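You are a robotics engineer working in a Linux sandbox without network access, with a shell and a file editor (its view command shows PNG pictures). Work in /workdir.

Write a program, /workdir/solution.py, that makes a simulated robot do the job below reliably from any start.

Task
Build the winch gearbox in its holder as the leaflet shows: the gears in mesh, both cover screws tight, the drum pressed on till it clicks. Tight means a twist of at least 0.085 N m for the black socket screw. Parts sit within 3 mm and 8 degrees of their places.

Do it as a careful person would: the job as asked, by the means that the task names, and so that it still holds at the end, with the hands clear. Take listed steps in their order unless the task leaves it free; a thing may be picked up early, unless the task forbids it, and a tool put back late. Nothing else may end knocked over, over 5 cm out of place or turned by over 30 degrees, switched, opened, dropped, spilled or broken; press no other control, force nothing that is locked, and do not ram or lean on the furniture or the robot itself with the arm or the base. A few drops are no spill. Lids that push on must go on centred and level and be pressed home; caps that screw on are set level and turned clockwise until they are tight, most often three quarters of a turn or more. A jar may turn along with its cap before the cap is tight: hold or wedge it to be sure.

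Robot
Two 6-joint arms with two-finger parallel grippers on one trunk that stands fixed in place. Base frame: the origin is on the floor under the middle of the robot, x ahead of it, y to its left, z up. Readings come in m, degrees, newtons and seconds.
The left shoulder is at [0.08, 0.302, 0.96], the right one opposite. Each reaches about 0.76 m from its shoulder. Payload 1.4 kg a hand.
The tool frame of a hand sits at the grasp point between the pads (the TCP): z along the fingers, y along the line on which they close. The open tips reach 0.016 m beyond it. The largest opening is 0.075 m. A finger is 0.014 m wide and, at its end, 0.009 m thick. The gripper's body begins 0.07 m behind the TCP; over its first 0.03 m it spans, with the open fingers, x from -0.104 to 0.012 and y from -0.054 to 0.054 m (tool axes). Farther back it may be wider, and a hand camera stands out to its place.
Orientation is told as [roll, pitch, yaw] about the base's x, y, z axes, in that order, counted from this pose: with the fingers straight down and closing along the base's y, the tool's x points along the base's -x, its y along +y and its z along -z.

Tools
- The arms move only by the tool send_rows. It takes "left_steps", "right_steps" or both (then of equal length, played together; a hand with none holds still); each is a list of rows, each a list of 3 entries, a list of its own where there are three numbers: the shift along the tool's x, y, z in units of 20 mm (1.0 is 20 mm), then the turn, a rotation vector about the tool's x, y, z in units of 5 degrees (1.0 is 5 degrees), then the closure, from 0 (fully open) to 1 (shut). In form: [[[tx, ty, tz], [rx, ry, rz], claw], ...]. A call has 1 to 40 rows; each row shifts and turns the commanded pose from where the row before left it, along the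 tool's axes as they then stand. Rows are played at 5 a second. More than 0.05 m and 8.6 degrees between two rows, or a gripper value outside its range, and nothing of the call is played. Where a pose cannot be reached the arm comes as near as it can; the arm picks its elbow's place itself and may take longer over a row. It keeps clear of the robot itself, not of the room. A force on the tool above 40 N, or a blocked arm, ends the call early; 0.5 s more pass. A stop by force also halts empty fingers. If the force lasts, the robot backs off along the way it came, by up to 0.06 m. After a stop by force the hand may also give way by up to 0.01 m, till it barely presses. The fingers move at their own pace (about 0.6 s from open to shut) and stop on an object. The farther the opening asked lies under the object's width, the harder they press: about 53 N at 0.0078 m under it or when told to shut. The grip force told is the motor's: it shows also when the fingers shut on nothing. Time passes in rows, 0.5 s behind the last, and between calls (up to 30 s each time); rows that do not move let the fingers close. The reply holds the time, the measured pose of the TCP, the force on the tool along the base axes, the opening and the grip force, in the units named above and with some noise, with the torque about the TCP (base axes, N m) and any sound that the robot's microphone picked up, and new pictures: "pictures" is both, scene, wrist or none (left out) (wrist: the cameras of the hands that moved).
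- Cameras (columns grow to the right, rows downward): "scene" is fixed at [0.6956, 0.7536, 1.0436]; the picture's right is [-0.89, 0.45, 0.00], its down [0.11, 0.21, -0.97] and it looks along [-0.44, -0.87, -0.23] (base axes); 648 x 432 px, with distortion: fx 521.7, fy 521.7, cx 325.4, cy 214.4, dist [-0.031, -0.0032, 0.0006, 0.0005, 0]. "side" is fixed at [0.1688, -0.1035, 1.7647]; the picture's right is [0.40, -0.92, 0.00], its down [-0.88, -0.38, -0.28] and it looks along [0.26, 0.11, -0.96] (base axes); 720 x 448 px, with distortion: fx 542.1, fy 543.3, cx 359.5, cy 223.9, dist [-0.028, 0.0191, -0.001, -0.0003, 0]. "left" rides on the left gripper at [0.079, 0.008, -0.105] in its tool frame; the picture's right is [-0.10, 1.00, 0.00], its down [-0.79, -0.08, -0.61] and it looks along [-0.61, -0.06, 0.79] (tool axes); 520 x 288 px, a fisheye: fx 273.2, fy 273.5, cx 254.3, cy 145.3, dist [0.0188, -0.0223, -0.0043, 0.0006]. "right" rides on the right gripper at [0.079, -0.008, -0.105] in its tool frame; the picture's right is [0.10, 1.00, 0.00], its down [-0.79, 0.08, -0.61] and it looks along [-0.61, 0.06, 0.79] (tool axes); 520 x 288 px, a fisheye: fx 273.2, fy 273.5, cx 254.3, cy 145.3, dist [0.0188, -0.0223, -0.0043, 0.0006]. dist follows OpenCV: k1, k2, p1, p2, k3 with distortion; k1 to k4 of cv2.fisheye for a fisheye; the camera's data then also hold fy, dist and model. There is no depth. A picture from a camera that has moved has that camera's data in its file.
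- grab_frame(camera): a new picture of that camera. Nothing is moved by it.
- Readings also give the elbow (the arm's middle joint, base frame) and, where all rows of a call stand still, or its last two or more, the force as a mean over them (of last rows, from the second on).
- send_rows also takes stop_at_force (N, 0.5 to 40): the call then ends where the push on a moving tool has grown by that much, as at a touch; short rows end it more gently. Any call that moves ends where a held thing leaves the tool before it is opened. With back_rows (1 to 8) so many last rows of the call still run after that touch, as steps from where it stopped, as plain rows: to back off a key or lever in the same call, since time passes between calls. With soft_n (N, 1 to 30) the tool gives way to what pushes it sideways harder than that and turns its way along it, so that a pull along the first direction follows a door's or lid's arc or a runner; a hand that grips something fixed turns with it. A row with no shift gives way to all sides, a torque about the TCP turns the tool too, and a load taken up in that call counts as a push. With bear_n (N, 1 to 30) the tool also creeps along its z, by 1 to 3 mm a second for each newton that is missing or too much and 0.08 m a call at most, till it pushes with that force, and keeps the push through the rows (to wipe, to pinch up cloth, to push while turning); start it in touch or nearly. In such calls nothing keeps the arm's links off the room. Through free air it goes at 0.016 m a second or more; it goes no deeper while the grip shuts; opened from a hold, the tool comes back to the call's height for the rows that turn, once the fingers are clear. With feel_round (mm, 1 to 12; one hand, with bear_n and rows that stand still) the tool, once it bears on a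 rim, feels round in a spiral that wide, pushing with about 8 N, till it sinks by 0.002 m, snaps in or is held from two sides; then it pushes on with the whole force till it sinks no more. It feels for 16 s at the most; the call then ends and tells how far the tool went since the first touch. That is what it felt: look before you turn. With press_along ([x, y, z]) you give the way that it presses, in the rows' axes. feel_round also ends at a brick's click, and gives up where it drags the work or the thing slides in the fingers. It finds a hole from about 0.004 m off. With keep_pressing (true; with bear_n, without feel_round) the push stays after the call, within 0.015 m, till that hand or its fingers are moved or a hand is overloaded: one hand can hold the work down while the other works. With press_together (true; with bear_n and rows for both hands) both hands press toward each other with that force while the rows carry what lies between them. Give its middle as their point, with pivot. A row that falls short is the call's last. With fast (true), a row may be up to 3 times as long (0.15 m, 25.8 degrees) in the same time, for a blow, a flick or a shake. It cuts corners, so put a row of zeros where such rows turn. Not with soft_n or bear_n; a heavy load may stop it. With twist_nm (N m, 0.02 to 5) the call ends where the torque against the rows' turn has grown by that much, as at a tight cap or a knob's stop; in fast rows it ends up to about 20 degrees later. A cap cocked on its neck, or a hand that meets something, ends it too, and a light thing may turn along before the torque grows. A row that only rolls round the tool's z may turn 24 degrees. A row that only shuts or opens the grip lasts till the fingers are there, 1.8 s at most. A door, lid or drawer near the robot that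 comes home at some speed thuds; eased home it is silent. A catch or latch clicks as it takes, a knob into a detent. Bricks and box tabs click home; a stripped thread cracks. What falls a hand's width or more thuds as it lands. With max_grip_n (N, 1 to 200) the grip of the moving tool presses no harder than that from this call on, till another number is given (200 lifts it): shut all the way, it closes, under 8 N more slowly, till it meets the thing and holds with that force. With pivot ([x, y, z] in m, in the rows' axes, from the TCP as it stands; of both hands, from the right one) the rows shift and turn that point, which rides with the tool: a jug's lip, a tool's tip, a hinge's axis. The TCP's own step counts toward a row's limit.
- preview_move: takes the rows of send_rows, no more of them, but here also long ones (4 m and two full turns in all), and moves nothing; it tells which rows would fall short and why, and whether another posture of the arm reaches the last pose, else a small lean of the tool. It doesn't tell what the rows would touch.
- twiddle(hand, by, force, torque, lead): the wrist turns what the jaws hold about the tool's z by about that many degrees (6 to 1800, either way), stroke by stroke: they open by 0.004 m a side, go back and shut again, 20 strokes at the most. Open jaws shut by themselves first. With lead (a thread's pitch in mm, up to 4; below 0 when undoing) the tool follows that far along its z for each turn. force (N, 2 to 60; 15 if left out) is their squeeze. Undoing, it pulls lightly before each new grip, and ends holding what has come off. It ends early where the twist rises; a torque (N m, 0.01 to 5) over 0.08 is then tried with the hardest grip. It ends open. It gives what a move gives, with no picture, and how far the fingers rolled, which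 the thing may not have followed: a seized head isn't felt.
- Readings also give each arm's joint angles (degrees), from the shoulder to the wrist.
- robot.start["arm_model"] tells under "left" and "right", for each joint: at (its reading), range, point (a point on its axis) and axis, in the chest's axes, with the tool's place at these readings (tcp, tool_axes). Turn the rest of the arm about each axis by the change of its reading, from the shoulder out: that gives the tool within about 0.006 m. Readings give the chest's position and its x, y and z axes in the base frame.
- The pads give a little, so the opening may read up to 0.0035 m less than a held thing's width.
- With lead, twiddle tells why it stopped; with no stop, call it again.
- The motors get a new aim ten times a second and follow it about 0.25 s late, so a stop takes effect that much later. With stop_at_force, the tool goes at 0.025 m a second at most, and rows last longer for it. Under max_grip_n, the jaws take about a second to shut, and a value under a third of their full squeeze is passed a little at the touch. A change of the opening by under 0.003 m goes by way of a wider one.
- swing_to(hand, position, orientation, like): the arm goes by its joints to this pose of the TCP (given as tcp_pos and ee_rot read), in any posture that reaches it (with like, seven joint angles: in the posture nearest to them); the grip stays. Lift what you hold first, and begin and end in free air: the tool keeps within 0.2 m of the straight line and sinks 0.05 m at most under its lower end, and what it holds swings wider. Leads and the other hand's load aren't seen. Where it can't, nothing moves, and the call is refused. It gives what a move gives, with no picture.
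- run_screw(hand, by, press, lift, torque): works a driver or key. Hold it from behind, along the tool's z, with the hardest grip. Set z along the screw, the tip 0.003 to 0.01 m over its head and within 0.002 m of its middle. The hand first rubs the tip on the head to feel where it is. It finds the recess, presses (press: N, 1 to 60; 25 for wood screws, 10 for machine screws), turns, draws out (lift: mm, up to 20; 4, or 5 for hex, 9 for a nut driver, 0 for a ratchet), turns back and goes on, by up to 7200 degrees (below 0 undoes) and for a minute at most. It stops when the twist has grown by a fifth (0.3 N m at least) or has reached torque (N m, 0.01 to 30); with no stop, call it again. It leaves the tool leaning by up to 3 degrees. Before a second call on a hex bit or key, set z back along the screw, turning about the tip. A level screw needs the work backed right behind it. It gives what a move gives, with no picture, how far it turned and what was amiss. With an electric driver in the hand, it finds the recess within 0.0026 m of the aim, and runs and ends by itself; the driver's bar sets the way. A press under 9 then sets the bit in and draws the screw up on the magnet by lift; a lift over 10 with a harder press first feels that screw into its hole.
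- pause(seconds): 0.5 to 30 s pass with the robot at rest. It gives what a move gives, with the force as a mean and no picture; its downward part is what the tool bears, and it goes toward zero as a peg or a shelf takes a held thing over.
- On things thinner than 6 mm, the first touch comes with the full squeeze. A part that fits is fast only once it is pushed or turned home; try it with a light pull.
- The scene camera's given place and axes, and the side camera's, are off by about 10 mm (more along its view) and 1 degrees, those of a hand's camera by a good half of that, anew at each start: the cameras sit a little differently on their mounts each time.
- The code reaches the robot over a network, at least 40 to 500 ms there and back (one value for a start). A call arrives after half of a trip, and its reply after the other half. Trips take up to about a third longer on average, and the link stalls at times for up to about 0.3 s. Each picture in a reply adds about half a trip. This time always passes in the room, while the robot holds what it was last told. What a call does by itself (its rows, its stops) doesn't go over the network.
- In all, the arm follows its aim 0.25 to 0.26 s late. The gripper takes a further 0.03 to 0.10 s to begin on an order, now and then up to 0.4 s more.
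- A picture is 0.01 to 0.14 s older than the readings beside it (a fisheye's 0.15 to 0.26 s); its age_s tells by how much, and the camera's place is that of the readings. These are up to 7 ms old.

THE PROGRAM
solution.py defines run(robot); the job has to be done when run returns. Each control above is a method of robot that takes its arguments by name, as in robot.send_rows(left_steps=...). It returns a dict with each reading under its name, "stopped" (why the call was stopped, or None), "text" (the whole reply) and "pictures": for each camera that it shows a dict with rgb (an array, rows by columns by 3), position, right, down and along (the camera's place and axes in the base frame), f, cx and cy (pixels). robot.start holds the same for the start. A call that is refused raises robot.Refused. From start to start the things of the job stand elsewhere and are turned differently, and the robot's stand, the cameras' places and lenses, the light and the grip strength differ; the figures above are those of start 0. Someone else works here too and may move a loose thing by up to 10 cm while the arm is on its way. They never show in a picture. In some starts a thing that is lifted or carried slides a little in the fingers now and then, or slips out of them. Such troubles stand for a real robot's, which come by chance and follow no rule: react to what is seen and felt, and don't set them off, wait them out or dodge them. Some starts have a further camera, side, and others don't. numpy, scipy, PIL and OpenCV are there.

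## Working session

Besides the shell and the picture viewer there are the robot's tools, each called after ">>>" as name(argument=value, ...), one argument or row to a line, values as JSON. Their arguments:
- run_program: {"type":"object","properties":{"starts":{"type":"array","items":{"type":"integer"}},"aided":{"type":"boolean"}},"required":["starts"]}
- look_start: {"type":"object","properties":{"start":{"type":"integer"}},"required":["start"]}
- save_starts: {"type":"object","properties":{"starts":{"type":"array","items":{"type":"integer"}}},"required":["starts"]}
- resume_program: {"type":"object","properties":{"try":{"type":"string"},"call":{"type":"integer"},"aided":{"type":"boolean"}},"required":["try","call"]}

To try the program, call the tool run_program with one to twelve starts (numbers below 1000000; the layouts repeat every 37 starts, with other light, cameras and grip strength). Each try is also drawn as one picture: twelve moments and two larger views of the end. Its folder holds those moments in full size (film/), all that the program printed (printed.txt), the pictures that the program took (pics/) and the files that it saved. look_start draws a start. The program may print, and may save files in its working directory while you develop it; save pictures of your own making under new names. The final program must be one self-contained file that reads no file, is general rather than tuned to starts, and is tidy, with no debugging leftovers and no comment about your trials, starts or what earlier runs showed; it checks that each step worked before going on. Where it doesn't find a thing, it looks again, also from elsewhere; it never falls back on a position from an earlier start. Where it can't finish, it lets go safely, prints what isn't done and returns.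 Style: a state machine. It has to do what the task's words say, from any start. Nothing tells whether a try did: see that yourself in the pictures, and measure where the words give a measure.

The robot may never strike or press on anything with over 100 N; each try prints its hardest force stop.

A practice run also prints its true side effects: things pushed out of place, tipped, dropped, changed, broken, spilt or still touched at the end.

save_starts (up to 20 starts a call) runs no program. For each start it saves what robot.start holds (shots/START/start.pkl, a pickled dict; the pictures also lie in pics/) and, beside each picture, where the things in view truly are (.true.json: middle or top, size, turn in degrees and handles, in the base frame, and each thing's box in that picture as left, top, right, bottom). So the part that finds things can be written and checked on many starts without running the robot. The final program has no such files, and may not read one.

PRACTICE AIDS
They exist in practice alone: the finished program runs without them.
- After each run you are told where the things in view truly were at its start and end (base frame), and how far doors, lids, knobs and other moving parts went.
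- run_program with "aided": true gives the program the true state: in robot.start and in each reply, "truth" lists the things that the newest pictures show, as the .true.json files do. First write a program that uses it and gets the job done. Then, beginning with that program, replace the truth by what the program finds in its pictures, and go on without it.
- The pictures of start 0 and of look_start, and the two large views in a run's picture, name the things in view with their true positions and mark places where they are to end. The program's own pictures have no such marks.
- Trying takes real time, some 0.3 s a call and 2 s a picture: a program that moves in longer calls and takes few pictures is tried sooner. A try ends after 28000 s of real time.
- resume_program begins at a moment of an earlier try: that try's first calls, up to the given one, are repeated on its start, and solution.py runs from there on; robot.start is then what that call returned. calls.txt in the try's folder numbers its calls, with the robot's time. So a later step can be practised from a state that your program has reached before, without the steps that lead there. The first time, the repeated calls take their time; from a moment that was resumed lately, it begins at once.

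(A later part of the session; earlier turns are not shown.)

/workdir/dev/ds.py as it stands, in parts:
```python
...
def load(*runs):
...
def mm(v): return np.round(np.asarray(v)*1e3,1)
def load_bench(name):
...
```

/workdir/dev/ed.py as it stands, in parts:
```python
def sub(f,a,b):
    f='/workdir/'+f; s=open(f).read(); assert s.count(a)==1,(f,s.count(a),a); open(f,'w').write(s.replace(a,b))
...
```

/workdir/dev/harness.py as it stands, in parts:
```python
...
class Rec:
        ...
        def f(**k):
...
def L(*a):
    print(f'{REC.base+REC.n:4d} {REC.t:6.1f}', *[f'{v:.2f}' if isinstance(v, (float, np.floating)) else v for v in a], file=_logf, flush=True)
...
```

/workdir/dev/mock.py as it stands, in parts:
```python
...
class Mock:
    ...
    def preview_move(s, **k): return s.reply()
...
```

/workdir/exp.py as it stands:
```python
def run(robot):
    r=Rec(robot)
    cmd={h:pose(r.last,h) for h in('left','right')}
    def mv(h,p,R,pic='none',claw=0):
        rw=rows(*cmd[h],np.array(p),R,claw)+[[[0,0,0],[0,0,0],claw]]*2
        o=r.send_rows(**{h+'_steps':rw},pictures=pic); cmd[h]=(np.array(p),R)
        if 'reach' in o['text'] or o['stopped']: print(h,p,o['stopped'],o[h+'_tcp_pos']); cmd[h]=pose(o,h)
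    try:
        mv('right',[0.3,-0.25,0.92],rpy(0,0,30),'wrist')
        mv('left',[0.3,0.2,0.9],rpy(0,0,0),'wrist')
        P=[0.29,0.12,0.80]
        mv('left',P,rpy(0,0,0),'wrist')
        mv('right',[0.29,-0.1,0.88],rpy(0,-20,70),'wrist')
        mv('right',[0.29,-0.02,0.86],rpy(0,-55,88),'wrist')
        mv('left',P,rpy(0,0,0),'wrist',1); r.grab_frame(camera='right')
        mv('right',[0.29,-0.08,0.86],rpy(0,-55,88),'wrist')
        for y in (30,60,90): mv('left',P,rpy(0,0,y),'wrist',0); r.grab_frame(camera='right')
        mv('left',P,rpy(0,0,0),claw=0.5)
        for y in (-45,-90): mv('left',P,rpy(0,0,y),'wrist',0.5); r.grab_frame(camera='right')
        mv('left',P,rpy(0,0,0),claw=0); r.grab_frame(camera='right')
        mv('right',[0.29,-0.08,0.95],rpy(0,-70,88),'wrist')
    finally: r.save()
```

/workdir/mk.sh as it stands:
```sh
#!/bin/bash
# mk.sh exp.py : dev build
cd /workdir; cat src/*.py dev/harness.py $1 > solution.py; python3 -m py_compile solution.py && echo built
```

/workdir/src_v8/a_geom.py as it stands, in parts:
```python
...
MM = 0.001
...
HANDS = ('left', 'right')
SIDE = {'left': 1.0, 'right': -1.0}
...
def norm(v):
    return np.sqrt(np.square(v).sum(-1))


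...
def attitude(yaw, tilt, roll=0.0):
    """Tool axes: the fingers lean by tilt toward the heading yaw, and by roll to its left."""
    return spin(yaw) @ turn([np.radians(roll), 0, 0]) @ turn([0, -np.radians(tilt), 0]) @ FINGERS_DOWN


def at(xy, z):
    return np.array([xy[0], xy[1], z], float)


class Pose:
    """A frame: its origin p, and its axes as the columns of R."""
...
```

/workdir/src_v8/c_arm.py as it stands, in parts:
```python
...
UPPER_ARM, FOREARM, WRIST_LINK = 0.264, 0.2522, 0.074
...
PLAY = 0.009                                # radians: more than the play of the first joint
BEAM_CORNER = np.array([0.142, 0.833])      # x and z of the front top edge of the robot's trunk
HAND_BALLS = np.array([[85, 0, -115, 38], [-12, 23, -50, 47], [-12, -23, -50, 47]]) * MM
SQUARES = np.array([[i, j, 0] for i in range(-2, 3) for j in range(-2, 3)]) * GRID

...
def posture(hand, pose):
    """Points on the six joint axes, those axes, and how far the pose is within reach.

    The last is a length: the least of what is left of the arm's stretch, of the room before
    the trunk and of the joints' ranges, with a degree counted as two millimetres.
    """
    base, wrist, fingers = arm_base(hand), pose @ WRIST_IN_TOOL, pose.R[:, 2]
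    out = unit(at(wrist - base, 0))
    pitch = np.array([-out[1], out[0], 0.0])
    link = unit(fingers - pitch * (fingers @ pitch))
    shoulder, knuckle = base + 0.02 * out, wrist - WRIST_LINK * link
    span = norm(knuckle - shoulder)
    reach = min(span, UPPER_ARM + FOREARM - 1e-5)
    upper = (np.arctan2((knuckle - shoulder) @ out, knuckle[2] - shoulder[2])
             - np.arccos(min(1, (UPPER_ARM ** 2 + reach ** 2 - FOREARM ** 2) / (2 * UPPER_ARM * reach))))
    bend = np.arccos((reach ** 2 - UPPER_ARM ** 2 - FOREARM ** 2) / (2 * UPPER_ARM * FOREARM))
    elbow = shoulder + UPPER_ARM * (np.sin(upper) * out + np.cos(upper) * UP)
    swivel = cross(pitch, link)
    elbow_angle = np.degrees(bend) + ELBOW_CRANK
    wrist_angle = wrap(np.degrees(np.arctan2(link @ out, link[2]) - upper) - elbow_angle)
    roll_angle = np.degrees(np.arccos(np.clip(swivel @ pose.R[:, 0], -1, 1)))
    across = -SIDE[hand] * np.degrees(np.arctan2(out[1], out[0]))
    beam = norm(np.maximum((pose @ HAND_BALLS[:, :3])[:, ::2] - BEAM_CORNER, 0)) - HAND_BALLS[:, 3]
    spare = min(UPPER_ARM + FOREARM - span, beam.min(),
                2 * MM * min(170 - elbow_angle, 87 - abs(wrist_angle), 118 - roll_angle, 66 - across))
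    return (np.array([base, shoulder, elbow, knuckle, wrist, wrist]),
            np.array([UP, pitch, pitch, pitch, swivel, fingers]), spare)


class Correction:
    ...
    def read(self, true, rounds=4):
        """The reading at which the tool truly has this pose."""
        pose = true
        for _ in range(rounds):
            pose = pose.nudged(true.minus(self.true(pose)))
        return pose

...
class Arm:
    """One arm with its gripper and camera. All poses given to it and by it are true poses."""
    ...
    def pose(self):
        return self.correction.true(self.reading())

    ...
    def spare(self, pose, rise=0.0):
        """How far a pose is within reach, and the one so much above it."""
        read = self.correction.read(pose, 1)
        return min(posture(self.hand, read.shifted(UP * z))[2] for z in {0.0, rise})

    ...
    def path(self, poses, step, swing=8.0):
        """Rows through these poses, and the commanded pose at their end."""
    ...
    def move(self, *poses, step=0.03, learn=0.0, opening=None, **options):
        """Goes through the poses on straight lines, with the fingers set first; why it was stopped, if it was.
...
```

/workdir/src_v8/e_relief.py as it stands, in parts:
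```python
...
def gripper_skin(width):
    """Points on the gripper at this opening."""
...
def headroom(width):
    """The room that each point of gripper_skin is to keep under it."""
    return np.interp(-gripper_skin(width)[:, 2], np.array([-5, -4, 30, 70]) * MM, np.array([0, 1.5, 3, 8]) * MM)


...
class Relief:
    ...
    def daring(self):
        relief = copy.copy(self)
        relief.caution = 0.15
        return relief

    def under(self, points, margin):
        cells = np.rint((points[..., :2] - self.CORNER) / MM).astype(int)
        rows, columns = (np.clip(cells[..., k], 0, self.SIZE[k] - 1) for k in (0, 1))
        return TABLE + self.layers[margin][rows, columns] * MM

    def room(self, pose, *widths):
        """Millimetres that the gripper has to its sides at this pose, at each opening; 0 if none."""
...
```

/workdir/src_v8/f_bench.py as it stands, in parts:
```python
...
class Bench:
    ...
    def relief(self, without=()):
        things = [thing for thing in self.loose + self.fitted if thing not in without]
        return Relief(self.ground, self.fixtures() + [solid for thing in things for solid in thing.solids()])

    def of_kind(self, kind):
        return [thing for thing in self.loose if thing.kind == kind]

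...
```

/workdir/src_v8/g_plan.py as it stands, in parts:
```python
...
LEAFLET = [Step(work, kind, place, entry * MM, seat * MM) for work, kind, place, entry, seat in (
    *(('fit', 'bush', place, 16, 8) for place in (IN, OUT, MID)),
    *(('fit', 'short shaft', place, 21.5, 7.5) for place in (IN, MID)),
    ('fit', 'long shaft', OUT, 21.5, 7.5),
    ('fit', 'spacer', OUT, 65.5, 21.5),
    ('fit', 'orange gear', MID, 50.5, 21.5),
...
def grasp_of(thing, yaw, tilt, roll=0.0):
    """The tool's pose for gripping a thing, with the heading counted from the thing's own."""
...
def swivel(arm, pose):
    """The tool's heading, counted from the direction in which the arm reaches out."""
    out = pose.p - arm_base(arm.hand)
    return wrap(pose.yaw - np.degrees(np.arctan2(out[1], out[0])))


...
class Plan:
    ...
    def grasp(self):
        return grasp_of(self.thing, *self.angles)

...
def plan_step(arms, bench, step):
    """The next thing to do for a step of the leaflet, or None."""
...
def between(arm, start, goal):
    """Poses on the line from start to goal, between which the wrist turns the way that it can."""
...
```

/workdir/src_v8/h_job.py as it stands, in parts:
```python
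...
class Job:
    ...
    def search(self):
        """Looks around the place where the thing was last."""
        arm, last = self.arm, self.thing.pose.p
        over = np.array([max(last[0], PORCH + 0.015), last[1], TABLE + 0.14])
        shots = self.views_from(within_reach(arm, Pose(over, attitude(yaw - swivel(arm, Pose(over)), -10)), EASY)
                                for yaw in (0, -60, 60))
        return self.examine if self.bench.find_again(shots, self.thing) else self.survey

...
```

```bash
cd /workdir; cat ex/e17.py | tail -40; ls runs/026_start35; grep -n "def readlog" -A12 dev/lib.py; ls dev
```

```text
def dev_main(robot):
    a = Arm(robot, 'left'); a.claw = .6
    a.move(Pose([.33, .1, .92], attitude(0, 0)))
    first = True
    for y in (.14, -.04):
        for tilt in (-20, -10, 0, 10):
            for yaw in (20, 0, -30, -50, -75):
                s = Pose([.26, y, .758], attitude(yaw, tilt)); e = Pose([.14, y, .758], s.R)
                r0 = a.rows(a.aim, Pose([.3, y, .8], s.R), 1, 180) + a.rows(Pose([.3, y, .8], s.R), s, 1)
                r = robot.preview_move(left_steps=r0 + a.rows(s, e, .00401))
                xs = [x for x in np.arange(.26, .14, -.002) if posture('left', Pose([x, y, .758], s.R))[2] > 0]
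                L(y, tilt, yaw, 'model', round(min(xs), 3) if xs else None, r['text'][:700 if first else 170].replace('\n', '|')); first = False
calls.txt
film.png
log.pkl
log.txt
printed.txt
solution.py
51:def readlog(run):
52-    L=[]
53-    for name in sorted(glob.glob(f'/workdir/runs/{run}/log*.pkl')):
54-        f=open(name,'rb')
55-        while True:
56-            try: L.append(pickle.load(f))
57-            except EOFError: break
58-    return L
59-def text(o): return ' | '.join(l for l in o['text'].split('\n') if not any(k in l for k in ('left_','right_','chest')))
bench_at.py
det.py
ds.py
ed.py
harness.py
heldset.py
hunts.py
inhand.py
jobdev.py
lib.py
meas.py
mock.py
pecks.py
replay.py
seen.py
shadow.py
shots.py
survey.py
t_cmd.py
t_cmd2.py
t_det.py
t_fall.py
t_held.py
t_lab.py
t_loc.py
t_plan.py
t_slide.py
t_tr.py
tc.py
tp.py
tr.py
truthbench.py
wig.py
```

```bash
cd /workdir; python3 - <<'E'
import pickle
for s in (35,28,8,2): print(s,pickle.load(open(f'shots/{s}/start.pkl','rb'))['left_tcp_pos'],pickle.load(open(f'shots/{s}/start.pkl','rb'))['right_tcp_pos'])
E
cat > ex/e24.py <<'E'
import time as _t
def dev_main(robot):
    key = np.array(robot.start['left_tcp_pos'])
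    jobs = JOBS[int(np.argmin([norm(key - k) for k, _ in JOBS]))][1]
    A = {h: Arm(robot, h) for h in HANDS}; global HAND_BALLS
    HAND_BALLS = HAND_BALLS * [1, 1, 1, 0] - [0, 0, 0, 1]
    for hand, xy, tilts, rolls, ystep in jobs:
        a = A[hand]; o = A['left' if hand == 'right' else 'right']; a.claw = .4
        o.move(Pose([.26, .43 * SIDE[o.hand], .95], attitude(0, 0)))
        a.move(Pose([.31, xy[1], .92], attitude(0, 0)))
        for yaw in range(-180, 180, ystep):
            for tilt in tilts:
                for roll in rolls:
                    R = attitude(yaw, tilt, roll); e = Pose(at(xy, .762), R)
                    if posture(hand, e)[2] < 0.002 or abs(swivel(a, e)) > 125: continue
                    way = list(between(a, a.aim, Pose([.29, xy[1], .89], R)))[1:]; way = way[::-1][::1 + len(way) // 8][::-1] + [Pose(at(xy, .892), R)]
                    rows = []; p = a.aim
                    for q in way: rows += a.rows(p, q, 1, 180); p = q
                    n = len(rows); rows += a.rows(p, e, .00501)
                    try: t = robot.preview_move(**{f'{hand}_steps': rows})['text']
                    except robot.Refused as x: t = 'REFUSED ' + str(x)
                    L(hand, xy[0], xy[1], yaw, tilt, roll, n, len(rows), '|', t[:400].replace('\n', '|'))
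JOBS = []
E
python3 - <<'E'
import pickle
J={35:[('left',(.184,.139),(-30,-20,-10,0,10,20,30,45),(-20,0,20),15)],28:[('left',(.184,.139),(-25,-15,15,35),(-30,-10,10,30),15),('right',(.184,.139),(-20,0,20,40),(-20,0,20),30)],
8:[('left',(.205,.05),(-20,-10,0,10,30),(-15,0,15),20),('left',(.2,.25),(-20,-10,0,10,30),(0,),20)],2:[('right',(.204,-.124),(-20,-10,0,10,30),(-15,0,15),20),('right',(.17,-.05),(-30,-20,0,20,40),(0,),20)]}
with open('/workdir/ex/e24.py','a') as f:
    for s,j in J.items(): f.write(f"JOBS.append(({list(map(float,pickle.load(open(f'/workdir/shots/{s}/start.pkl','rb'))['left_tcp_pos']))},{j}))\n")
E
tail -4 ex/e24.py; ./mk.sh ex/e24.py
```

```text
35 [0.2888, 0.1669, 1.0165] [0.3219, -0.0901, 0.9643]
28 [0.2834, 0.2766, 0.9635] [0.3026, -0.3905, 0.9625]
8 [0.3256, 0.2258, 0.9638] [0.2712, -0.0308, 0.9643]
2 [0.3315, 0.2151, 0.9639] [0.2665, -0.0641, 0.9637]
JOBS.append(([0.2888, 0.1669, 1.0165],[('left', (0.184, 0.139), (-30, -20, -10, 0, 10, 20, 30, 45), (-20, 0, 20), 15)]))
JOBS.append(([0.2834, 0.2766, 0.9635],[('left', (0.184, 0.139), (-25, -15, 15, 35), (-30, -10, 10, 30), 15), ('right', (0.184, 0.139), (-20, 0, 20, 40), (-20, 0, 20), 30)]))
JOBS.append(([0.3256, 0.2258, 0.9638],[('left', (0.205, 0.05), (-20, -10, 0, 10, 30), (-15, 0, 15), 20), ('left', (0.2, 0.25), (-20, -10, 0, 10, 30), (0,), 20)]))
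JOBS.append(([0.3315, 0.2151, 0.9639],[('right', (0.204, -0.124), (-20, -10, 0, 10, 30), (-15, 0, 15), 20), ('right', (0.17, -0.05), (-30, -20, 0, 20, 40), (0,), 20)]))
built
```

>>> run_program(
  starts=[35,28,8,2],
  aided=true,
)

```text
start 35: the program ran to its end; ended at 18 s after 229 calls; force stops 0; side effects: none; picture: runs/040_start35/film.png
truly, at the start (base frame, m): bronze bush middle [0.206, -0.049, 0.747], turned -13.0 degrees; short steel shaft middle [0.416, 0.329, 0.769], turned -107.0 degrees; bronze bush middle [0.245, 0.376, 0.747], turned 95.0 degrees; short steel shaft middle [0.406, 0.296, 0.769], turned -107.0 degrees; bronze bush middle [0.286, 0.186, 0.747], turned -143.0 degrees; long steel shaft middle [0.396, 0.264, 0.777], turned -107.0 degrees; black spacer middle [0.485, 0.31, 0.744], turned 163.0 degrees; orange double gear middle [0.399, 0.004, 0.749], turned 35.0 degrees; white pinion middle [0.272, 0.227, 0.749], turned -1.0 degrees; blue output gear middle [0.204, -0.124, 0.744], turned 156.0 degrees; clear gearbox cover middle [0.343, -0.154, 0.753], turned -92.0 degrees; black socket screw middle [0.216, -0.033, 0.748], turned 66.0 degrees; black socket screw middle [0.261, -0.131, 0.748], turned -53.0 degrees; red winch drum middle [0.184, 0.139, 0.751], turned 67.0 degrees; red-handled hex key middle [0.366, 0.166, 0.789], turned -107.0 degrees; cover rest middle [0.343, -0.151, 0.745], turned -92.0 degrees
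truly, at the end (base frame, m): bronze bush middle [0.206, -0.049, 0.747], turned -13.0 degrees; short steel shaft middle [0.416, 0.329, 0.769], turned -107.0 degrees; bronze bush middle [0.245, 0.376, 0.747], turned 95.0 degrees; short steel shaft middle [0.406, 0.296, 0.769], turned -107.0 degrees; bronze bush middle [0.286, 0.186, 0.747], turned -143.0 degrees; long steel shaft middle [0.396, 0.264, 0.777], turned -107.0 degrees; black spacer middle [0.485, 0.31, 0.744], turned 163.0 degrees; orange double gear middle [0.399, 0.004, 0.749], turned 35.0 degrees; white pinion middle [0.272, 0.227, 0.749], turned -1.0 degrees; blue output gear middle [0.204, -0.124, 0.744], turned 156.0 degrees; clear gearbox cover middle [0.343, -0.154, 0.753], turned -92.0 degrees; black socket screw middle [0.216, -0.033, 0.748], turned 66.0 degrees; black socket screw middle [0.261, -0.131, 0.748], turned -53.0 degrees; red winch drum middle [0.184, 0.139, 0.751], turned 67.0 degrees; red-handled hex key middle [0.366, 0.166, 0.789], turned -107.0 degrees; purple gearbox case middle [0.28, 0.05, 0.763], turned -90.0 degrees

start 28: the program ran to its end; ended at 23 s after 158 calls; force stops 0; side effects: none; picture: runs/040_start28/film.png
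truly, at the start (base frame, m): bronze bush middle [0.292, 0.314, 0.747], turned 100.0 degrees; short steel shaft middle [0.412, 0.325, 0.769], turned -91.0 degrees; bronze bush middle [0.478, 0.398, 0.747], turned -45.0 degrees; short steel shaft middle [0.412, 0.291, 0.769], turned -91.0 degrees; bronze bush middle [0.519, 0.182, 0.747], turned -142.0 degrees; long steel shaft middle [0.411, 0.257, 0.777], turned -91.0 degrees; black spacer middle [0.352, 0.106, 0.744], turned -109.0 degrees; orange double gear middle [0.183, 0.144, 0.749], turned -86.0 degrees; white pinion middle [0.231, -0.104, 0.749], turned -11.0 degrees; blue output gear middle [0.516, 0.014, 0.744], turned -87.0 degrees; clear gearbox cover middle [0.427, -0.053, 0.753], turned -82.0 degrees; black socket screw middle [0.534, 0.244, 0.748], turned 172.0 degrees; black socket screw middle [0.501, -0.034, 0.748], turned -123.0 degrees; red winch drum middle [0.311, -0.053, 0.751], turned 97.0 degrees; red-handled hex key middle [0.408, 0.155, 0.789], turned -91.0 degrees; drilled parts block middle [0.41, 0.241, 0.752], turned -91.0 degrees
truly, at the end (base frame, m): bronze bush middle [0.292, 0.314, 0.747], turned 100.0 degrees; short steel shaft middle [0.412, 0.325, 0.769], turned -91.0 degrees; bronze bush middle [0.478, 0.398, 0.747], turned -45.0 degrees; short steel shaft middle [0.412, 0.291, 0.769], turned -91.0 degrees; bronze bush middle [0.519, 0.182, 0.747], turned -142.0 degrees; long steel shaft middle [0.411, 0.257, 0.777], turned -91.0 degrees; black spacer middle [0.352, 0.106, 0.744], turned -109.0 degrees; orange double gear middle [0.183, 0.144, 0.749], turned -86.0 degrees; white pinion middle [0.231, -0.104, 0.749], turned -11.0 degrees; blue output gear middle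 [0.516, 0.014, 0.744], turned -87.0 degrees; clear gearbox cover middle [0.427, -0.053, 0.753], turned -82.0 degrees; black socket screw middle [0.534, 0.244, 0.748], turned 172.0 degrees; black socket screw middle [0.501, -0.034, 0.748], turned -123.0 degrees; red winch drum middle [0.311, -0.053, 0.751], turned 97.0 degrees; red-handled hex key middle [0.408, 0.155, 0.789], turned -91.0 degrees; purple gearbox case middle [0.28, 0.1, 0.763], turned -90.0 degrees

start 8: the program ran to its end; ended at 46 s after 178 calls; force stops 0; side effects: none; picture: runs/040_start8/film.png
truly, at the start (base frame, m): bronze bush middle [0.264, 0.234, 0.747], turned -175.0 degrees; short steel shaft middle [0.521, 0.217, 0.769], turned -111.0 degrees; bronze bush middle [0.205, 0.056, 0.747], turned -9.0 degrees; short steel shaft middle [0.509, 0.186, 0.769], turned -111.0 degrees; bronze bush middle [0.312, 0.309, 0.747], turned 50.0 degrees; long steel shaft middle [0.497, 0.154, 0.777], turned -111.0 degrees; black spacer middle [0.201, 0.007, 0.744], turned 89.0 degrees; orange double gear middle [0.206, -0.148, 0.749], turned 87.0 degrees; white pinion middle [0.25, 0.285, 0.749], turned -86.0 degrees; blue output gear middle [0.37, 0.084, 0.744], turned 104.0 degrees; clear gearbox cover middle [0.378, -0.068, 0.753], turned -105.0 degrees; black socket screw middle [0.287, -0.065, 0.748], turned 103.0 degrees; black socket screw middle [0.311, -0.096, 0.748], turned 33.0 degrees; red winch drum middle [0.347, 0.207, 0.751], turned 42.0 degrees; purple gearbox case middle [0.28, 0.05, 0.763], turned -90.0 degrees; cover rest middle [0.379, -0.065, 0.745], turned -105.0 degrees
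truly, at the end (base frame, m): bronze bush middle [0.264, 0.234, 0.747], turned -175.0 degrees; short steel shaft middle [0.521, 0.217, 0.769], turned -111.0 degrees; bronze bush middle [0.205, 0.056, 0.747], turned -9.0 degrees; short steel shaft middle [0.509, 0.186, 0.769], turned -111.0 degrees; bronze bush middle [0.312, 0.309, 0.747], turned 50.0 degrees; long steel shaft middle [0.497, 0.154, 0.777], turned -111.0 degrees; black spacer middle [0.201, 0.007, 0.744], turned 89.0 degrees; orange double gear middle [0.206, -0.148, 0.749], turned 87.0 degrees; white pinion middle [0.25, 0.285, 0.749], turned -86.0 degrees; blue output gear middle [0.37, 0.084, 0.744], turned 104.0 degrees; clear gearbox cover middle [0.378, -0.068, 0.753], turned -105.0 degrees; black socket screw middle [0.287, -0.065, 0.748], turned 103.0 degrees; black socket screw middle [0.311, -0.096, 0.748], turned 33.0 degrees; red winch drum middle [0.347, 0.207, 0.751], turned 42.0 degrees; address label middle [0.396, 0.44, 0.815], turned -90.0 degrees; red-handled hex key middle [0.46, 0.059, 0.789], turned -111.0 degrees

start 2: the program ran to its end; ended at 38 s after 176 calls; force stops 0; side effects: none; picture: runs/040_start2/film.png
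truly, at the start (base frame, m): bronze bush middle [0.338, 0.13, 0.747], turned -169.0 degrees; short steel shaft middle [0.509, 0.165, 0.769], turned -92.0 degrees; bronze bush middle [0.467, 0.236, 0.747], turned -67.0 degrees; short steel shaft middle [0.508, 0.131, 0.769], turned -92.0 degrees; bronze bush middle [0.222, 0.121, 0.747], turned 121.0 degrees; long steel shaft middle [0.507, 0.097, 0.777], turned -92.0 degrees; black spacer middle [0.336, 0.177, 0.744], turned 119.0 degrees; orange double gear middle [0.251, -0.262, 0.749], turned 27.0 degrees; white pinion middle [0.286, 0.139, 0.749], turned -178.0 degrees; blue output gear middle [0.249, -0.152, 0.744], turned 162.0 degrees; clear gearbox cover middle [0.408, -0.228, 0.753], turned -83.0 degrees; black socket screw middle [0.221, -0.075, 0.748], turned -142.0 degrees; black socket screw middle [0.333, 0.096, 0.748], turned 176.0 degrees; red winch drum middle [0.534, -0.214, 0.751], turned 121.0 degrees; purple gearbox case middle [0.33, -0.05, 0.763], turned -90.0 degrees; address label middle [0.446, 0.34, 0.815], turned -90.0 degrees
truly, at the end (base frame, m): bronze bush middle [0.338, 0.13, 0.747], turned -169.0 degrees; short steel shaft middle [0.509, 0.165, 0.769], turned -92.0 degrees; bronze bush middle [0.467, 0.236, 0.747], turned -67.0 degrees; short steel shaft middle [0.508, 0.131, 0.769], turned -92.0 degrees; bronze bush middle [0.222, 0.121, 0.747], turned 121.0 degrees; long steel shaft middle [0.507, 0.097, 0.777], turned -92.0 degrees; black spacer middle [0.336, 0.177, 0.744], turned 119.0 degrees; orange double gear middle [0.251, -0.262, 0.749], turned 27.0 degrees; white pinion middle [0.286, 0.139, 0.749], turned -178.0 degrees; blue output gear middle [0.249, -0.152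, 0.744], turned 162.0 degrees; clear gearbox cover middle [0.408, -0.228, 0.753], turned -83.0 degrees; black socket screw middle [0.221, -0.075, 0.748], turned -142.0 degrees; black socket screw middle [0.333, 0.096, 0.748], turned 176.0 degrees; red winch drum middle [0.534, -0.214, 0.751], turned 121.0 degrees; purple gearbox case middle [0.33, -0.05, 0.763], turned -90.0 degrees; red-handled hex key middle [0.503, -0.005, 0.789], turned -92.0 degrees
truly, parts that move: teal mailer right inner wall turns from 90 (shut) to 0 (open) degrees: -0 at the start, -0 to -0 on the way, -0 at the end
```

```bash
cd /workdir; cat > dev/prev.py <<'E'
import sys,re; sys.path.insert(0,'/workdir/dev')
from ds import *
D=[]
for s in (35,28,8,2):
    for l in open(f'/workdir/runs/040_start{s}/log.txt'):
        if '|' not in l: continue
        a,t=l.split('|',1); a=a.split()[2:]; hand=a[0]; x,y,yaw,tilt,roll,n,N=map(float,a[1:])
        m=re.search(r'\(row (\d+): ([^;]*);',t)
        if not m: z,why=None,'ok'
        else:
            r=int(m.group(1)); why=m.group(2); z=.892-.13*(r-n)/(N-n) if r>n else 1
            rows=re.search(r'row ([\d, ]+) \(',t).group(1)
        D.append((hand,x,y,yaw,tilt,roll,z,why,t))
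if __name__=='__main__':
    import collections
    print(collections.Counter(d[7] for d in D))
    for key in sorted({d[:3] for d in D}):
        print(key)
        for tr in sorted({d[4:6] for d in D if d[:3]==key}):
            print('  t%d r%d'%tr,' '.join(f"{d[3]:.0f}:{'OK' if d[6] is None else 'way' if d[6]==1 else round(d[6]*1e3)}{'' if 'body' in d[7] or d[6] is None else '?'}" for d in D if d[:3]==key and d[4:6]==tr))
E
python3 dev/prev.py | cut -c1-200
```

```text
Counter({"the arm would meet the robot's body": 501, 'ok': 163, 'joint 4 at its end (1 is at the shoulder)': 46, 'joint 6 at its end (1 is at the shoulder)': 16, 'joint 4, 6 at its end (1 is at the sh
('left', 0.18, 0.14)
  t-30 r-20 -90:way? -75:way? -60:way? -45:way? -30:857 -15:857 0:OK 15:822 30:877 45:877 60:882
  t-30 r0 -75:872 -60:872 -45:872 -30:867 -15:862 0:OK 15:862 30:867 45:872 60:872
  t-30 r20 -60:882 -45:877 -30:way? -15:way? 0:way? 15:way? 30:857 45:862 60:862
  t-25 r-30 -105:way? -90:way? -75:way? -60:way? -45:way? -30:852 -15:847 0:OK 15:OK 30:882 45:882
  t-25 r-10 -90:867 -75:867 -60:867 -45:867 -30:862 -15:857 0:OK 15:OK 30:872 45:877 60:877
  t-25 r10 -75:877 -60:877 -45:877 -30:872 -15:OK 0:OK 15:857 30:862 45:867 60:867
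  t-25 r30 -45:882 -30:way? -15:way? 0:way? 15:way? 30:way? 45:way? 60:857
  t-20 r-20 -105:862 -90:862 -75:862 -60:862 -45:862 -30:857 -15:OK 0:OK 15:OK 30:877 45:877
  t-20 r0 -90:872 -75:872 -60:872 -45:872 -30:867 -15:OK 0:OK 15:OK 30:867 45:872 60:872
  t-20 r20 -60:882 -45:877 -30:877 -15:OK 0:OK 15:OK 30:857 45:862 60:862
  t-15 r-30 -120:857 -105:way? -90:way? -75:way? -60:857 -45:857 -30:857 -15:OK 0:OK 15:OK 30:872
  t-15 r-10 -105:867 -90:867 -75:867 -60:867 -45:867 -30:862 -15:OK 0:OK 15:OK 30:872 45:877 60:877
  t-15 r10 -75:877 -60:877 -45:877 -30:872 -15:OK 0:OK 15:OK 30:862 45:867 60:867
  t-15 r30 -45:882 -30:872 -15:OK 0:OK 15:way? 30:way? 45:857 60:857
  t-10 r-20 -120:862 -105:862 -90:862 -75:862 -60:862 -45:862 -30:862 -15:OK 0:OK 15:OK 30:867 45:877
  t-10 r0 -90:872 -75:872 -60:872 -45:872 -30:872 -15:OK 0:OK 15:OK 30:872 45:872 60:872
  t-10 r20 -45:877 -30:867 -15:OK 0:OK 15:OK 30:862 45:862 60:862
  t0 r-20 -150:862 -135:862 -120:862 -105:862 -90:862 -75:862 -60:862 -45:862 -30:862 -15:762 0:762 15:837 30:867
  t0 r0 -165:way? -150:867 -135:872 -120:872 -105:872 -90:872 -75:872 -60:872 -45:872 -30:872 -15:OK 0:OK 15:OK 30:872 45:872 60:872
  t0 r20 -45:877 -30:867 -15:837 0:OK 15:OK 30:862 45:862 60:862
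  t10 r-20 -165:862 -150:862 -135:862 -120:862 -105:862 -90:862 -75:862 -60:862 -45:862 -30:857 -15:807 0:802 15:852 60:882
  t10 r0 -165:way? -150:867 -135:872 -120:872 -105:872 -90:872 -75:872 -60:872 -45:872 -30:862 -15:842 0:787 15:842 30:862 45:872 60:872
  t10 r20 -165:way? -30:867 -15:852 0:802 15:807 30:857 45:862 60:862
  t15 r-30 -165:way? -150:way? -135:way? -120:857 -105:857 -90:857 -75:857 -60:857 -45:857 -30:way -15:827
  t15 r-10 -165:way? -150:862 -135:867 -120:867 -105:867 -90:867 -75:867 -60:867 -45:867 -30:857 -15:837 0:817 15:852 30:867 45:877
  t15 r10 -150:872 -135:877 -120:877 -105:877 -90:877 -75:877 -60:877 -45:877 -30:867 -15:852 0:817 15:837 30:857 45:867 60:867
  t15 r30 0:832 15:807 30:842 45:857 60:857
  t20 r-20 -165:way? -150:857 -135:862 -120:862 -105:862 -90:862 -75:862 -60:862 -45:way -30:way 45:872
  t20 r0 -150:867 -135:872 -120:872 -105:872 -90:872 -75:872 -60:872 -45:882 -30:862 -15:847 0:817 15:847 30:862 45:872
  t20 r20 -150:way? 0:837 15:832 30:847 45:862 60:862
  t30 r-20 -165:way? -150:857 -135:862 -120:862 -105:862 -90:862 -75:862 -60:862
  t30 r0 -150:way? -135:872 -120:872 -105:872 -90:872 -75:872 -30:862 -15:847 0:832 45:867
  t30 r20 30:847 45:862 60:862
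  t35 r-30 -165:way? -150:way? -135:way? -120:857 -105:857 -90:857 -75:857 -60:857
  t35 r-10 -150:way? -135:867 -120:867 -105:867 -90:867 -75:867
  t35 r10 -135:877 -120:877
  t35 r30 45:852 60:way?
  t45 r-20 -135:way? -120:862 -105:862 -90:862 -75:862
  t45 r0 -135:way? -120:872 -105:872
('left', 0.2, 0.05)
  t-20 r-15 -80:way? -60:way? -40:OK -20:OK 0:OK 20:OK 40:OK 60:832
  t-20 r0 -80:827 -60:OK -40:OK -20:OK 0:OK 20:OK 40:OK 60:OK
  t-20 r15 -40:way? -20:way? 0:way? 20:OK 40:OK 60:OK
  t-10 r-15 -100:842 -80:OK -60:OK -40:OK -20:OK 0:OK 20:OK 40:OK 60:842
  t-10 r0 -80:822 -60:802 -40:OK -20:OK 0:OK 20:OK 40:OK 60:802
  t-10 r15 -40:OK -20:OK 0:OK 20:OK 40:OK 60:OK
  t0 r-15 -120:852 -100:832 -80:OK -60:OK -40:OK -20:OK 0:OK 20:OK 40:827 60:847
  t0 r0 -100:842 -80:837 -60:822 -40:OK -20:OK 0:OK 20:OK 40:OK 60:822
  t0 r15 -180:way? -40:827 -20:OK 0:OK 20:OK 40:OK 60:OK
  t10 r-15 -160:842 -140:847 -120:842 -100:822 -80:OK -60:OK -40:772 -20:772 0:772 20:777 40:837
  t10 r0 -160:852 -140:852 -120:852 -100:837 -80:842 -60:827 -40:812 -20:767 0:767 20:767 40:812
  t10 r15 -160:862 -140:862 -20:767 0:767 20:767 40:772 60:767
  t30 r-15 -160:way? -140:817 -120:812 -100:OK -80:817 -60:817 -40:817 -20:812 0:812
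  t30 r0 -160:way? -140:842 -120:842 -100:832 -80:842 -60:842 -40:832
  t30 r15 -160:way? -140:852 -120:852 -100:852
('left', 0.2, 0.25)
  t-20 r0 -140:872 -120:867 -100:867 -80:842 -60:817 -40:OK -20:OK 0:OK 20:OK 40:OK 60:827 80:842 100:867
  t-10 r0 -140:862 -120:862 -100:862 -80:842 -60:837 -40:OK -20:OK 0:OK 20:OK 40:OK 60:837 80:842 100:862
  t0 r0 -140:857 -120:857 -100:857 -80:842 -60:842 -40:807 -20:way 0:882 20:OK 40:802 60:842 80:842 100:857
  t10 r0 -140:way? -120:852 -100:852 -80:842 -60:842 -40:872 -20:way 0:way 20:787 40:822 60:842 80:842 100:852
  t30 r0 -100:847 60:847
('right', 0.17, -0.05)
  t-30 r0 -40:872 -20:872 0:867 20:way? 40:way? 60:way?
  t-20 r0 -40:872 -20:872 0:867 20:872 40:872 60:872
  t0 r0 -40:872 -20:872 0:872 20:872 40:872
  t20 r0 100:872 120:872 140:872 160:872
  t40 r0 80:872 100:872 120:872 140:872 160:way?
('right', 0.18, 0.14)
  t-20 r-20 -30:way?
  t-20 r0 -30:way? 0:way?
  t-20 r20 -30:882 0:OK 30:way?
  t40 r20 90:867 120:867 150:way?
('right', 0.2, -0.12)
  t-20 r-15 -60:OK -40:OK -20:OK 0:OK 20:OK 40:OK 60:832
  t-20 r0 -60:OK -40:OK -20:OK 0:OK 20:OK 40:OK 60:OK 80:837
  t-20 r15 -60:832 -40:OK -20:OK 0:OK 20:OK 40:OK 60:OK 80:OK 100:852
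  t-10 r-15 -60:OK -40:OK -20:OK 0:OK 20:OK 40:OK 60:842
  t-10 r0 -60:817 -40:OK -20:OK 0:OK 20:OK 40:OK 60:817 80:837 100:847
  t-10 r15 -60:847 -40:OK -20:OK 0:OK 20:OK 40:OK 60:OK 80:OK 100:842 120:857
  t0 r-15 -60:OK -40:OK -20:OK 0:OK 20:OK 40:832 60:847 80:852 140:867 160:862
  t0 r0 -60:822 -40:OK -20:OK 0:OK 20:OK 40:OK 60:822 80:837 100:842 120:857 140:857 160:857
  t0 r15 -60:847 -40:832 -20:OK 0:OK 20:OK 40:OK 60:OK 80:OK 100:832 120:852 140:852 160:847
  t10 r-15 -60:767 -40:772 -20:767 0:767 20:767 40:837 60:852 80:852 100:852 120:862 140:862 160:way?
  t10 r0 -60:832 -40:817 -20:762 0:767 20:762 40:817 60:832 80:842 100:837 120:852 140:852 160:852
  t10 r15 -60:852 -40:837 -20:777 0:772 20:772 40:772 60:OK 80:OK 100:822 120:842 140:847 160:842
  t30 r-15 -40:817 -20:807 60:857 100:852 120:852 140:852
  t30 r0 -40:832 -20:822 0:807 20:822 40:832 60:842 80:842 100:832 120:842 140:842
  t30 r15 -40:847 -20:837 0:812 40:822 60:817 80:817 100:OK 120:812 140:832 160:way?
```

```bash
cd /workdir; cat > /tmp/f.py <<'E'
import sys; sys.path.insert(0,'/workdir/dev')
from prev import *
from scipy.optimize import least_squares
E_=[d for d in D if (d[6] is None or ('body' in d[7] and d[6]<.885))]
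# constraints: gap>0 at z+5mm (and all the way for OK), gap<0 at z
R=np.array([attitude(*d[3:6]) for d in E_]); X=np.array([d[1] for d in E_]); Z=np.array([d[6] or .757 for d in E_]); ok=np.array([d[6] is None for d in E_])
def gap(b,z,corner):
    b=np.r_[b,b*[1,-1,1,1]]; P=np.einsum('nij,kj->nki',R,b[:,:3]); q=np.stack([P[...,0]+X[:,None],P[...,2]+z[:,None]],-1)-corner
    d=norm(np.maximum(q,0))+np.minimum(q.max(-1),0)
    return (d-b[:,3]).min(1)
def res(v,K):
    b=v[2:].reshape(K,4)*MM; c=v[:2]*MM
    return np.r_[np.minimum(gap(b,Z+.005,c),0),np.maximum(gap(b,Z,c),0)*~ok]/MM
cur=np.r_[BEAM_CORNER/MM,(HAND_BALLS[:2]/MM).ravel()]
r=res(cur,2); print('current',np.percentile(abs(r),[50,90,99]),abs(r).max())
rng=np.random.default_rng(0)
for K in (2,3,4,5):
    best_=None
    for t in range(25):
        b0=np.array([[0,25,0,25],[-12,23,-50,47],[85,0,-115,38],[-60,30,-80,40],[-20,30,-25,30]])[:K]+rng.normal(0,8,(K,4))
        v0=np.r_[146,850,b0.ravel()]
        o=least_squares(lambda v:np.r_[res(v,K),(v-v0)*.01],v0,loss='soft_l1')
        if best_ is None or o.cost<best_.cost: best_=o
    r=res(best_.x,K); print(K,round(best_.cost,1),np.percentile(abs(r),[90,99]).round(1),abs(r).max().round(1),best_.x[:2].round(1),best_.x[2:].reshape(K,4).round(0).tolist())
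E
python3 /tmp/f.py; grep -v "^ *$" runs/026_start35/log.txt | cut -c1-140 | head -12
```

```text
current [ 0.     43.9675 48.6957] 74.24768039018323
2 524.2 [1.7 7.5] 34.0 [157.8 853.2] [[-6.0, 22.0, -1.0, 23.0], [-4.0, 35.0, -48.0, 23.0]]
3 329.8 [0.7 5.9] 34.9 [152.7 853.4] [[2.0, 27.0, 8.0, 15.0], [-19.0, 17.0, -31.0, 42.0], [76.0, -5.0, -137.0, 36.0]]
4 202.3 [0.4 4.1] 34.5 [150.3 851.3] [[-1.0, 26.0, 1.0, 25.0], [-0.0, 41.0, -42.0, 20.0], [75.0, 4.0, -140.0, 41.0], [-31.0, -34.0, 1.0, 11.0]]
5 119.0 [0.3 2.5] 34.9 [152.8 852.8] [[17.0, 46.0, -4.0, -1.0], [3.0, 40.0, -39.0, 15.0], [73.0, -4.0, -142.0, 42.0], [-30.0, 35.0, 2.0, 8.0], [1.0, 27.0, 9.0, 15.0]]
   2    1.6 0.14 -20 20 model 0.18 left hand would fall short: row 25, 26, 27, 28, 29, 30, 31, 32 (row 25: the arm would meet the robot's bo
   3    1.6 0.14 -20 0 model 0.18 left hand would fall short: row 28, 29, 30, 31, 32 (row 28: the arm would meet the robot's body; short by 
   4    1.6 0.14 -20 -30 model 0.19 left hand would fall short: row 24, 25, 26, 27, 28, 29, 30, 31, 32 (row 24: the arm would meet the robot
   5    1.6 0.14 -20 -50 model 0.20 left hand would fall short: row 21, 22, 23, 24, 25, 26, 27, 28, 29, 30, 31, 32 (row 21: the arm would me
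   6    1.6 0.14 -20 -75 model 0.22 left hand would fall short: row 17, 18, 19, 20, 21, 22, 23, 24, 25, 26, 27, 28, 29, 30, 31, 32 (row 17: 
   7    1.6 0.14 -10 20 model 0.19 left hand would fall short: row 24, 25, 26, 27, 28, 29, 30, 31, 32 (row 24: the arm would meet the robot'
   8    1.6 0.14 -10 0 model 0.19 left hand would fall short: row 27, 28, 29, 30, 31, 32 (row 27: the arm would meet the robot's body; short
   9    1.6 0.14 -10 -30 model 0.19 left hand would fall short: row 22, 23, 24, 25, 26, 27, 28, 29, 30, 31, 32 (row 22: the arm would meet t
  10    1.6 0.14 -10 -50 model 0.20 left hand would fall short: row 20, 21, 22, 23, 24, 25, 26, 27, 28, 29, 30, 31, 32 (row 20: the arm woul
  11    1.6 0.14 -10 -75 model 0.22 left hand would fall short: row 17, 18, 19, 20, 21, 22, 23, 24, 25, 26, 27, 28, 29, 30, 31, 32 (row 17: 
  12    1.6 0.14 0 20 model 0.23 left hand would fall short: row 22, 23, 24, 25, 26, 27, 28, 29, 30, 31, 32 (row 22: the arm would meet the 
  13    1.6 0.14 0 0 model 0.24 left hand would fall short: row 24, 25, 26, 27, 28, 29, 30, 31, 32 (row 24: the arm would meet the robot's b
```

```bash
cd /workdir; cat >> /tmp/f.py <<'E'
print('---')
keep=np.array([not (d[2]==.25 and abs(d[3])<=40 and d[4]>=0) for d in E_]); R,X,Z,ok=R[keep],X[keep],Z[keep],ok[keep]; E_=[d for d,k in zip(E_,keep) if k]
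for K in (3,4):
  outs=[]
  for t in range(40):
    b0=np.array([[0,26,3,22],[0,40,-42,22],[75,0,-135,40],[-30,30,-10,20]])[:K]+rng.normal(0,6,(K,4))
    v0=np.r_[150,851,b0.ravel()]
    outs.append(least_squares(lambda v:np.r_[res(v,K),(v-v0)*.02],v0,loss='soft_l1'))
  for o in sorted(outs,key=lambda o:o.cost)[:3]:
    r=res(o.x,K); print(K,round(o.cost,1),np.percentile(abs(r),[90,99]).round(1),abs(r).max().round(1),o.x[:2].round(1),o.x[2:].reshape(K,4).round(0).tolist())
  o=min(outs,key=lambda o:o.cost); r=res(o.x,K); n=len(E_)
  for i in np.argsort(-abs(r))[:8]: print('   ',E_[i%n][:7],round(r[i],1))
E
sed -i 's/^for K in (2,3,4,5):/for K in ():/' /tmp/f.py; python3 /tmp/f.py; python3 dev/bench_at.py 039_start72 452 | tail -1
```

```text
current [ 0.     43.9675 48.6957] 74.24768039018323
---
3 261.4 [0.8 4.6] 8.2 [151.8 850.7] [[-2.0, 28.0, 7.0, 20.0], [-18.0, 17.0, -29.0, 43.0], [76.0, -5.0, -138.0, 39.0]]
3 264.8 [0.9 4.7] 8.2 [150.5 850.8] [[-1.0, 27.0, 2.0, 24.0], [-21.0, 16.0, -32.0, 46.0], [77.0, 1.0, -168.0, 69.0]]
3 287.9 [1.2 4.2] 11.0 [158.3 853.5] [[-6.0, 21.0, -1.0, 22.0], [-6.0, 34.0, -37.0, 19.0], [73.0, 3.0, -144.0, 43.0]]
    ('left', 0.18, 0.14, -45.0, 20.0, 0.0, 0.882) 8.2
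    ('left', 0.2, 0.05, -80.0, -10.0, 0.0, 0.8220000000000001) -7.1
    ('left', 0.18, 0.14, 0.0, 20.0, 0.0, 0.817) -7.0
    ('left', 0.18, 0.14, 0.0, 30.0, 0.0, 0.832) -6.8
    ('left', 0.2, 0.05, -80.0, -20.0, 0.0, 0.827) -6.4
    ('left', 0.2, 0.05, -100.0, 10.0, 0.0, 0.837) -5.5
    ('right', 0.2, -0.12, 100.0, 10.0, 0.0, 0.837) -5.5
    ('right', 0.2, -0.12, 100.0, 30.0, 0.0, 0.832) -5.3
4 129.8 [0.4 3.3] 8.1 [148.2 849.7] [[-1.0, 26.0, 2.0, 26.0], [-3.0, 36.0, -35.0, 26.0], [74.0, -4.0, -142.0, 45.0], [-31.0, 34.0, 1.0, 13.0]]
4 129.8 [0.5 3.3] 8.1 [148.1 849.6] [[-1.0, 26.0, 2.0, 26.0], [-3.0, 36.0, -35.0, 26.0], [74.0, 4.0, -143.0, 46.0], [-31.0, 34.0, 1.0, 13.0]]
4 129.8 [0.4 3.3] 8.1 [148.2 849.7] [[-1.0, 26.0, 2.0, 26.0], [-3.0, 36.0, -35.0, 26.0], [74.0, 4.0, -142.0, 44.0], [-31.0, 35.0, 1.0, 12.0]]
    ('left', 0.18, 0.14, -45.0, 20.0, 0.0, 0.882) 8.1
    ('left', 0.2, 0.05, -80.0, -10.0, 0.0, 0.8220000000000001) -4.8
    ('right', 0.17, -0.05, 0.0, 0.0, 0.0, 0.872) 4.6
    ('left', 0.2, 0.05, 20.0, 10.0, -15.0, 0.777) 4.6
    ('right', 0.2, -0.12, -20.0, 10.0, 15.0, 0.777) 4.6
    ('left', 0.2, 0.25, 60.0, 30.0, 0.0, 0.847) 3.7
    ('right', 0.2, -0.12, 60.0, 30.0, -15.0, 0.857) 3.5
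    ('left', 0.2, 0.25, 60.0, 10.0, 0.0, 0.842) 3.5
```

```bash
cd /workdir; python3 - <<'E'
import sys; sys.path.insert(0,'/workdir/dev')
from ed import *
f='src/c_arm.py'
between(f,"BEAM_CORNER =","SQUARES =",'''# The robot keeps these balls on its hand (tool frame, and radius) clear of its trunk's front top edge (x and z).
HAND_BALLS = np.array([[x, y * side, z, radius] for side in (-1, 1) for x, y, z, radius in (
    (-1, 26, 2, 26), (-31, 34, 1, 13), (-3, 36, -35, 26), (74, 0, -142, 46))]) * MM
BEAM_CORNER = np.array([0.148, 0.850])
''')
sub(f,"bend = np.arccos((reach ** 2 - UPPER_ARM ** 2 - FOREARM ** 2) / (2 * UPPER_ARM * FOREARM))","bend = np.arccos(max(-1, (reach ** 2 - UPPER_ARM ** 2 - FOREARM ** 2) / (2 * UPPER_ARM * FOREARM)))")
sub(f,"reach = min(span, UPPER_ARM + FOREARM - 1e-5)","reach = np.clip(span, 0.05, UPPER_ARM + FOREARM - 1e-5)")
sub(f,"bend = np.arccos(max(-1, (reach ** 2 - UPPER_ARM ** 2 - FOREARM ** 2) / (2 * UPPER_ARM * FOREARM)))","bend = np.arccos((reach ** 2 - UPPER_ARM ** 2 - FOREARM ** 2) / (2 * UPPER_ARM * FOREARM))")
sub(f,"np.arccos(min(1, (UPPER_ARM ** 2 + reach ** 2 - FOREARM ** 2) / (2 * UPPER_ARM * reach))))","np.arccos((UPPER_ARM ** 2 + reach ** 2 - FOREARM ** 2) / (2 * UPPER_ARM * reach)))")
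E
cat > /tmp/p.py <<'E'
import sys,time; sys.path.insert(0,'/workdir/dev')
from ds import *
B,A,S=load_bench('039_start72_452'); t0=time.time()
for k in range(4):
    p=plan_step(A,B,LEAFLET[-1])
    if not p: print('none'); break
    g=p.grasp(); print(p.arm.hand,p.angles,mm(p.opening),p.step is not None,p.merit,p.blind,mm(p.arm.spare(g)),round(p.arm.correction.read(g).yaw),round(p.arm.correction.read(g).tilt),time.time()-t0); p.arm.barred.append(g)
E
python3 /tmp/p.py; cat dev/lib.py | head -20
```

```text
none
import glob,pickle,sys
_src=''.join(open(f).read() for f in sorted(glob.glob('/workdir/src/*.py')))
exec(compile(_src,'src','exec'))
np.set_printoptions(precision=4,suppress=True,linewidth=200)
def sv(f,im): cv2.imwrite(f,np.clip(im,0,255).astype(np.uint8)[...,::-1] if im.ndim==3 else im)
class Fake: pass
def replay(*fs):
    """shots of experiment logs"""
    arms=None; out=[]
    for f in fs:
        L=pickle.load(open(f,'rb'))
        if arms is None:
            r=Fake(); r.start=L[0][2]; arms={h:Arm(r,h) for h in HANDS}
            for h in HANDS:
                pics=[];w=.075
                for n,k,o in L:
                    w=o.get(h+'_gripper_width',w)
                    if h in o.get('pictures',{}) and w>.074: pics.append(o['pictures'][h])
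                arms[h].mount=camera_on_tool(pics[:4],arms[h].nominal,.0751)
        for i,(n,k,o) in enumerate(L):
```

```bash
cd /workdir; cat > /tmp/p.py <<'E'
import sys,time; sys.path.insert(0,'/workdir/dev')
from ds import *
B,A,S=load_bench('039_start72_452'); t=B.of_kind('drum')[0]; a=A[0]; rel=B.relief([t]); print(mm(t.pose.p),t.pose.yaw,mm(a.correction.terms[16:]))
for tilt in (-25,-20,-14,-8,-4,0,4,8):
    o=''
    for yaw in range(-24,37,6):
        g=grasp_of(t,yaw,tilt); o+=f' {yaw}:{a.spare(g,.02)*1e3:.0f}/{rel.room(g,.03,.038)}/{rel.daring().room(g,.03,.038)}'
    print(tilt,o)
g=grasp_of(t,6,-8); r=a.correction.read(g); print(mm(r.p),r.yaw,r.tilt,r.roll)
for yaw,tilt in ((6,-8),(12,-4),(12,-14),(0,0)):
    g=grasp_of(t,yaw,tilt); P=g@gripper_skin(.038); bad=P[:,2]-headroom(.038)<rel.under(P,1); print(yaw,tilt,mm(P[bad][::max(1,bad.sum()//6)]).tolist(),mm(rel.under(P,1)[bad][::max(1,bad.sum()//6)]))
E
python3 /tmp/p.py
```

```text
[184.2 148.9 740. ] -0.0 [-3.2  8.9 -1.6]
-25  -24:1/0/0 -18:4/0/0 -12:7/0/0 -6:10/0/0 0:11/0/0 6:9/0/0 12:6/0/0 18:4/0/0 24:1/5/5 30:-1/3/3 36:-4/3/3
-20  -24:1/0/0 -18:3/0/0 -12:6/0/0 -6:9/0/0 0:11/0/0 6:8/0/0 12:6/0/0 18:3/0/0 24:0/5/5 30:-2/8/8 36:-4/5/5
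-14  -24:-0/0/0 -18:3/0/0 -12:5/0/0 -6:8/0/0 0:10/0/0 6:7/0/0 12:5/0/0 18:2/0/0 24:-0/5/5 30:-3/8/8 36:-5/12/12
-8  -24:-1/0/0 -18:2/0/0 -12:5/0/0 -6:7/0/0 0:9/0/0 6:7/0/0 12:4/0/0 18:1/0/3 24:-1/0/8 30:-4/0/8 36:-6/0/5
-4  -24:-1/0/0 -18:1/0/0 -12:4/0/0 -6:7/0/0 0:9/0/0 6:6/0/0 12:4/0/0 18:1/0/0 24:-2/0/0 30:-4/0/0 36:-7/0/0
0  -24:-1/0/0 -18:2/0/0 -12:5/0/0 -6:7/0/0 0:10/0/0 6:7/0/0 12:4/0/0 18:2/0/0 24:-2/0/0 30:-5/0/0 36:-9/0/0
4  -24:-4/0/0 -18:-0/0/0 -12:3/0/0 -6:7/0/0 0:8/0/0 6:6/0/0 12:3/0/0 18:-1/0/0 24:-5/0/0 30:-8/0/0 36:-11/0/0
8  -24:-7/0/0 -18:-3/0/0 -12:0/0/0 -6:2/0/0 0:2/0/0 6:2/0/0 12:-0/0/0 18:-4/0/0 24:-7/0/0 30:-11/0/0 36:-14/0/0
[183.2 140.7 766.9] 6.6463647580355145 -10.277447320812083 -0.07498109304356693
6 -8 [[275.0, 127.2, 785.7], [268.8, 120.6, 786.6], [255.1, 119.1, 788.6], [132.3, 143.4, 873.0], [124.3, 134.5, 874.3], [116.3, 125.6, 875.5]] [788. 788. 788. 868. 868. 868.]
12 -4 [[277.0, 124.6, 791.3], [125.3, 136.3, 868.7], [121.5, 111.0, 869.3], [114.9, 142.3, 869.3], [111.1, 117.0, 870.0], [104.4, 148.3, 870.0], [100.6, 122.9, 870.6], [94.0, 154.2, 870.6]] [788. 868. 868. 868. 868. 868. 868. 868.]
12 -14 [[253.3, 125.4, 783.9], [283.6, 126.0, 783.6], [277.0, 124.6, 785.3], [268.7, 122.9, 780.2], [262.1, 121.5, 781.9], [255.5, 120.1, 783.6], [292.6, 124.9, 788.7], [279.4, 122.1, 792.1]] [788. 788. 788. 788. 788. 788. 788. 794.]
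0 0 [[140.8, 134.9, 875.8], [114.1, 134.9, 875.8], [117.2, 140.9, 863.8], [108.2, 164.9, 863.8], [90.2, 132.9, 863.8], [90.2, 156.9, 875.8], [75.2, 164.9, 875.8]] [868. 868. 868. 868. 868. 868. 868.]
```

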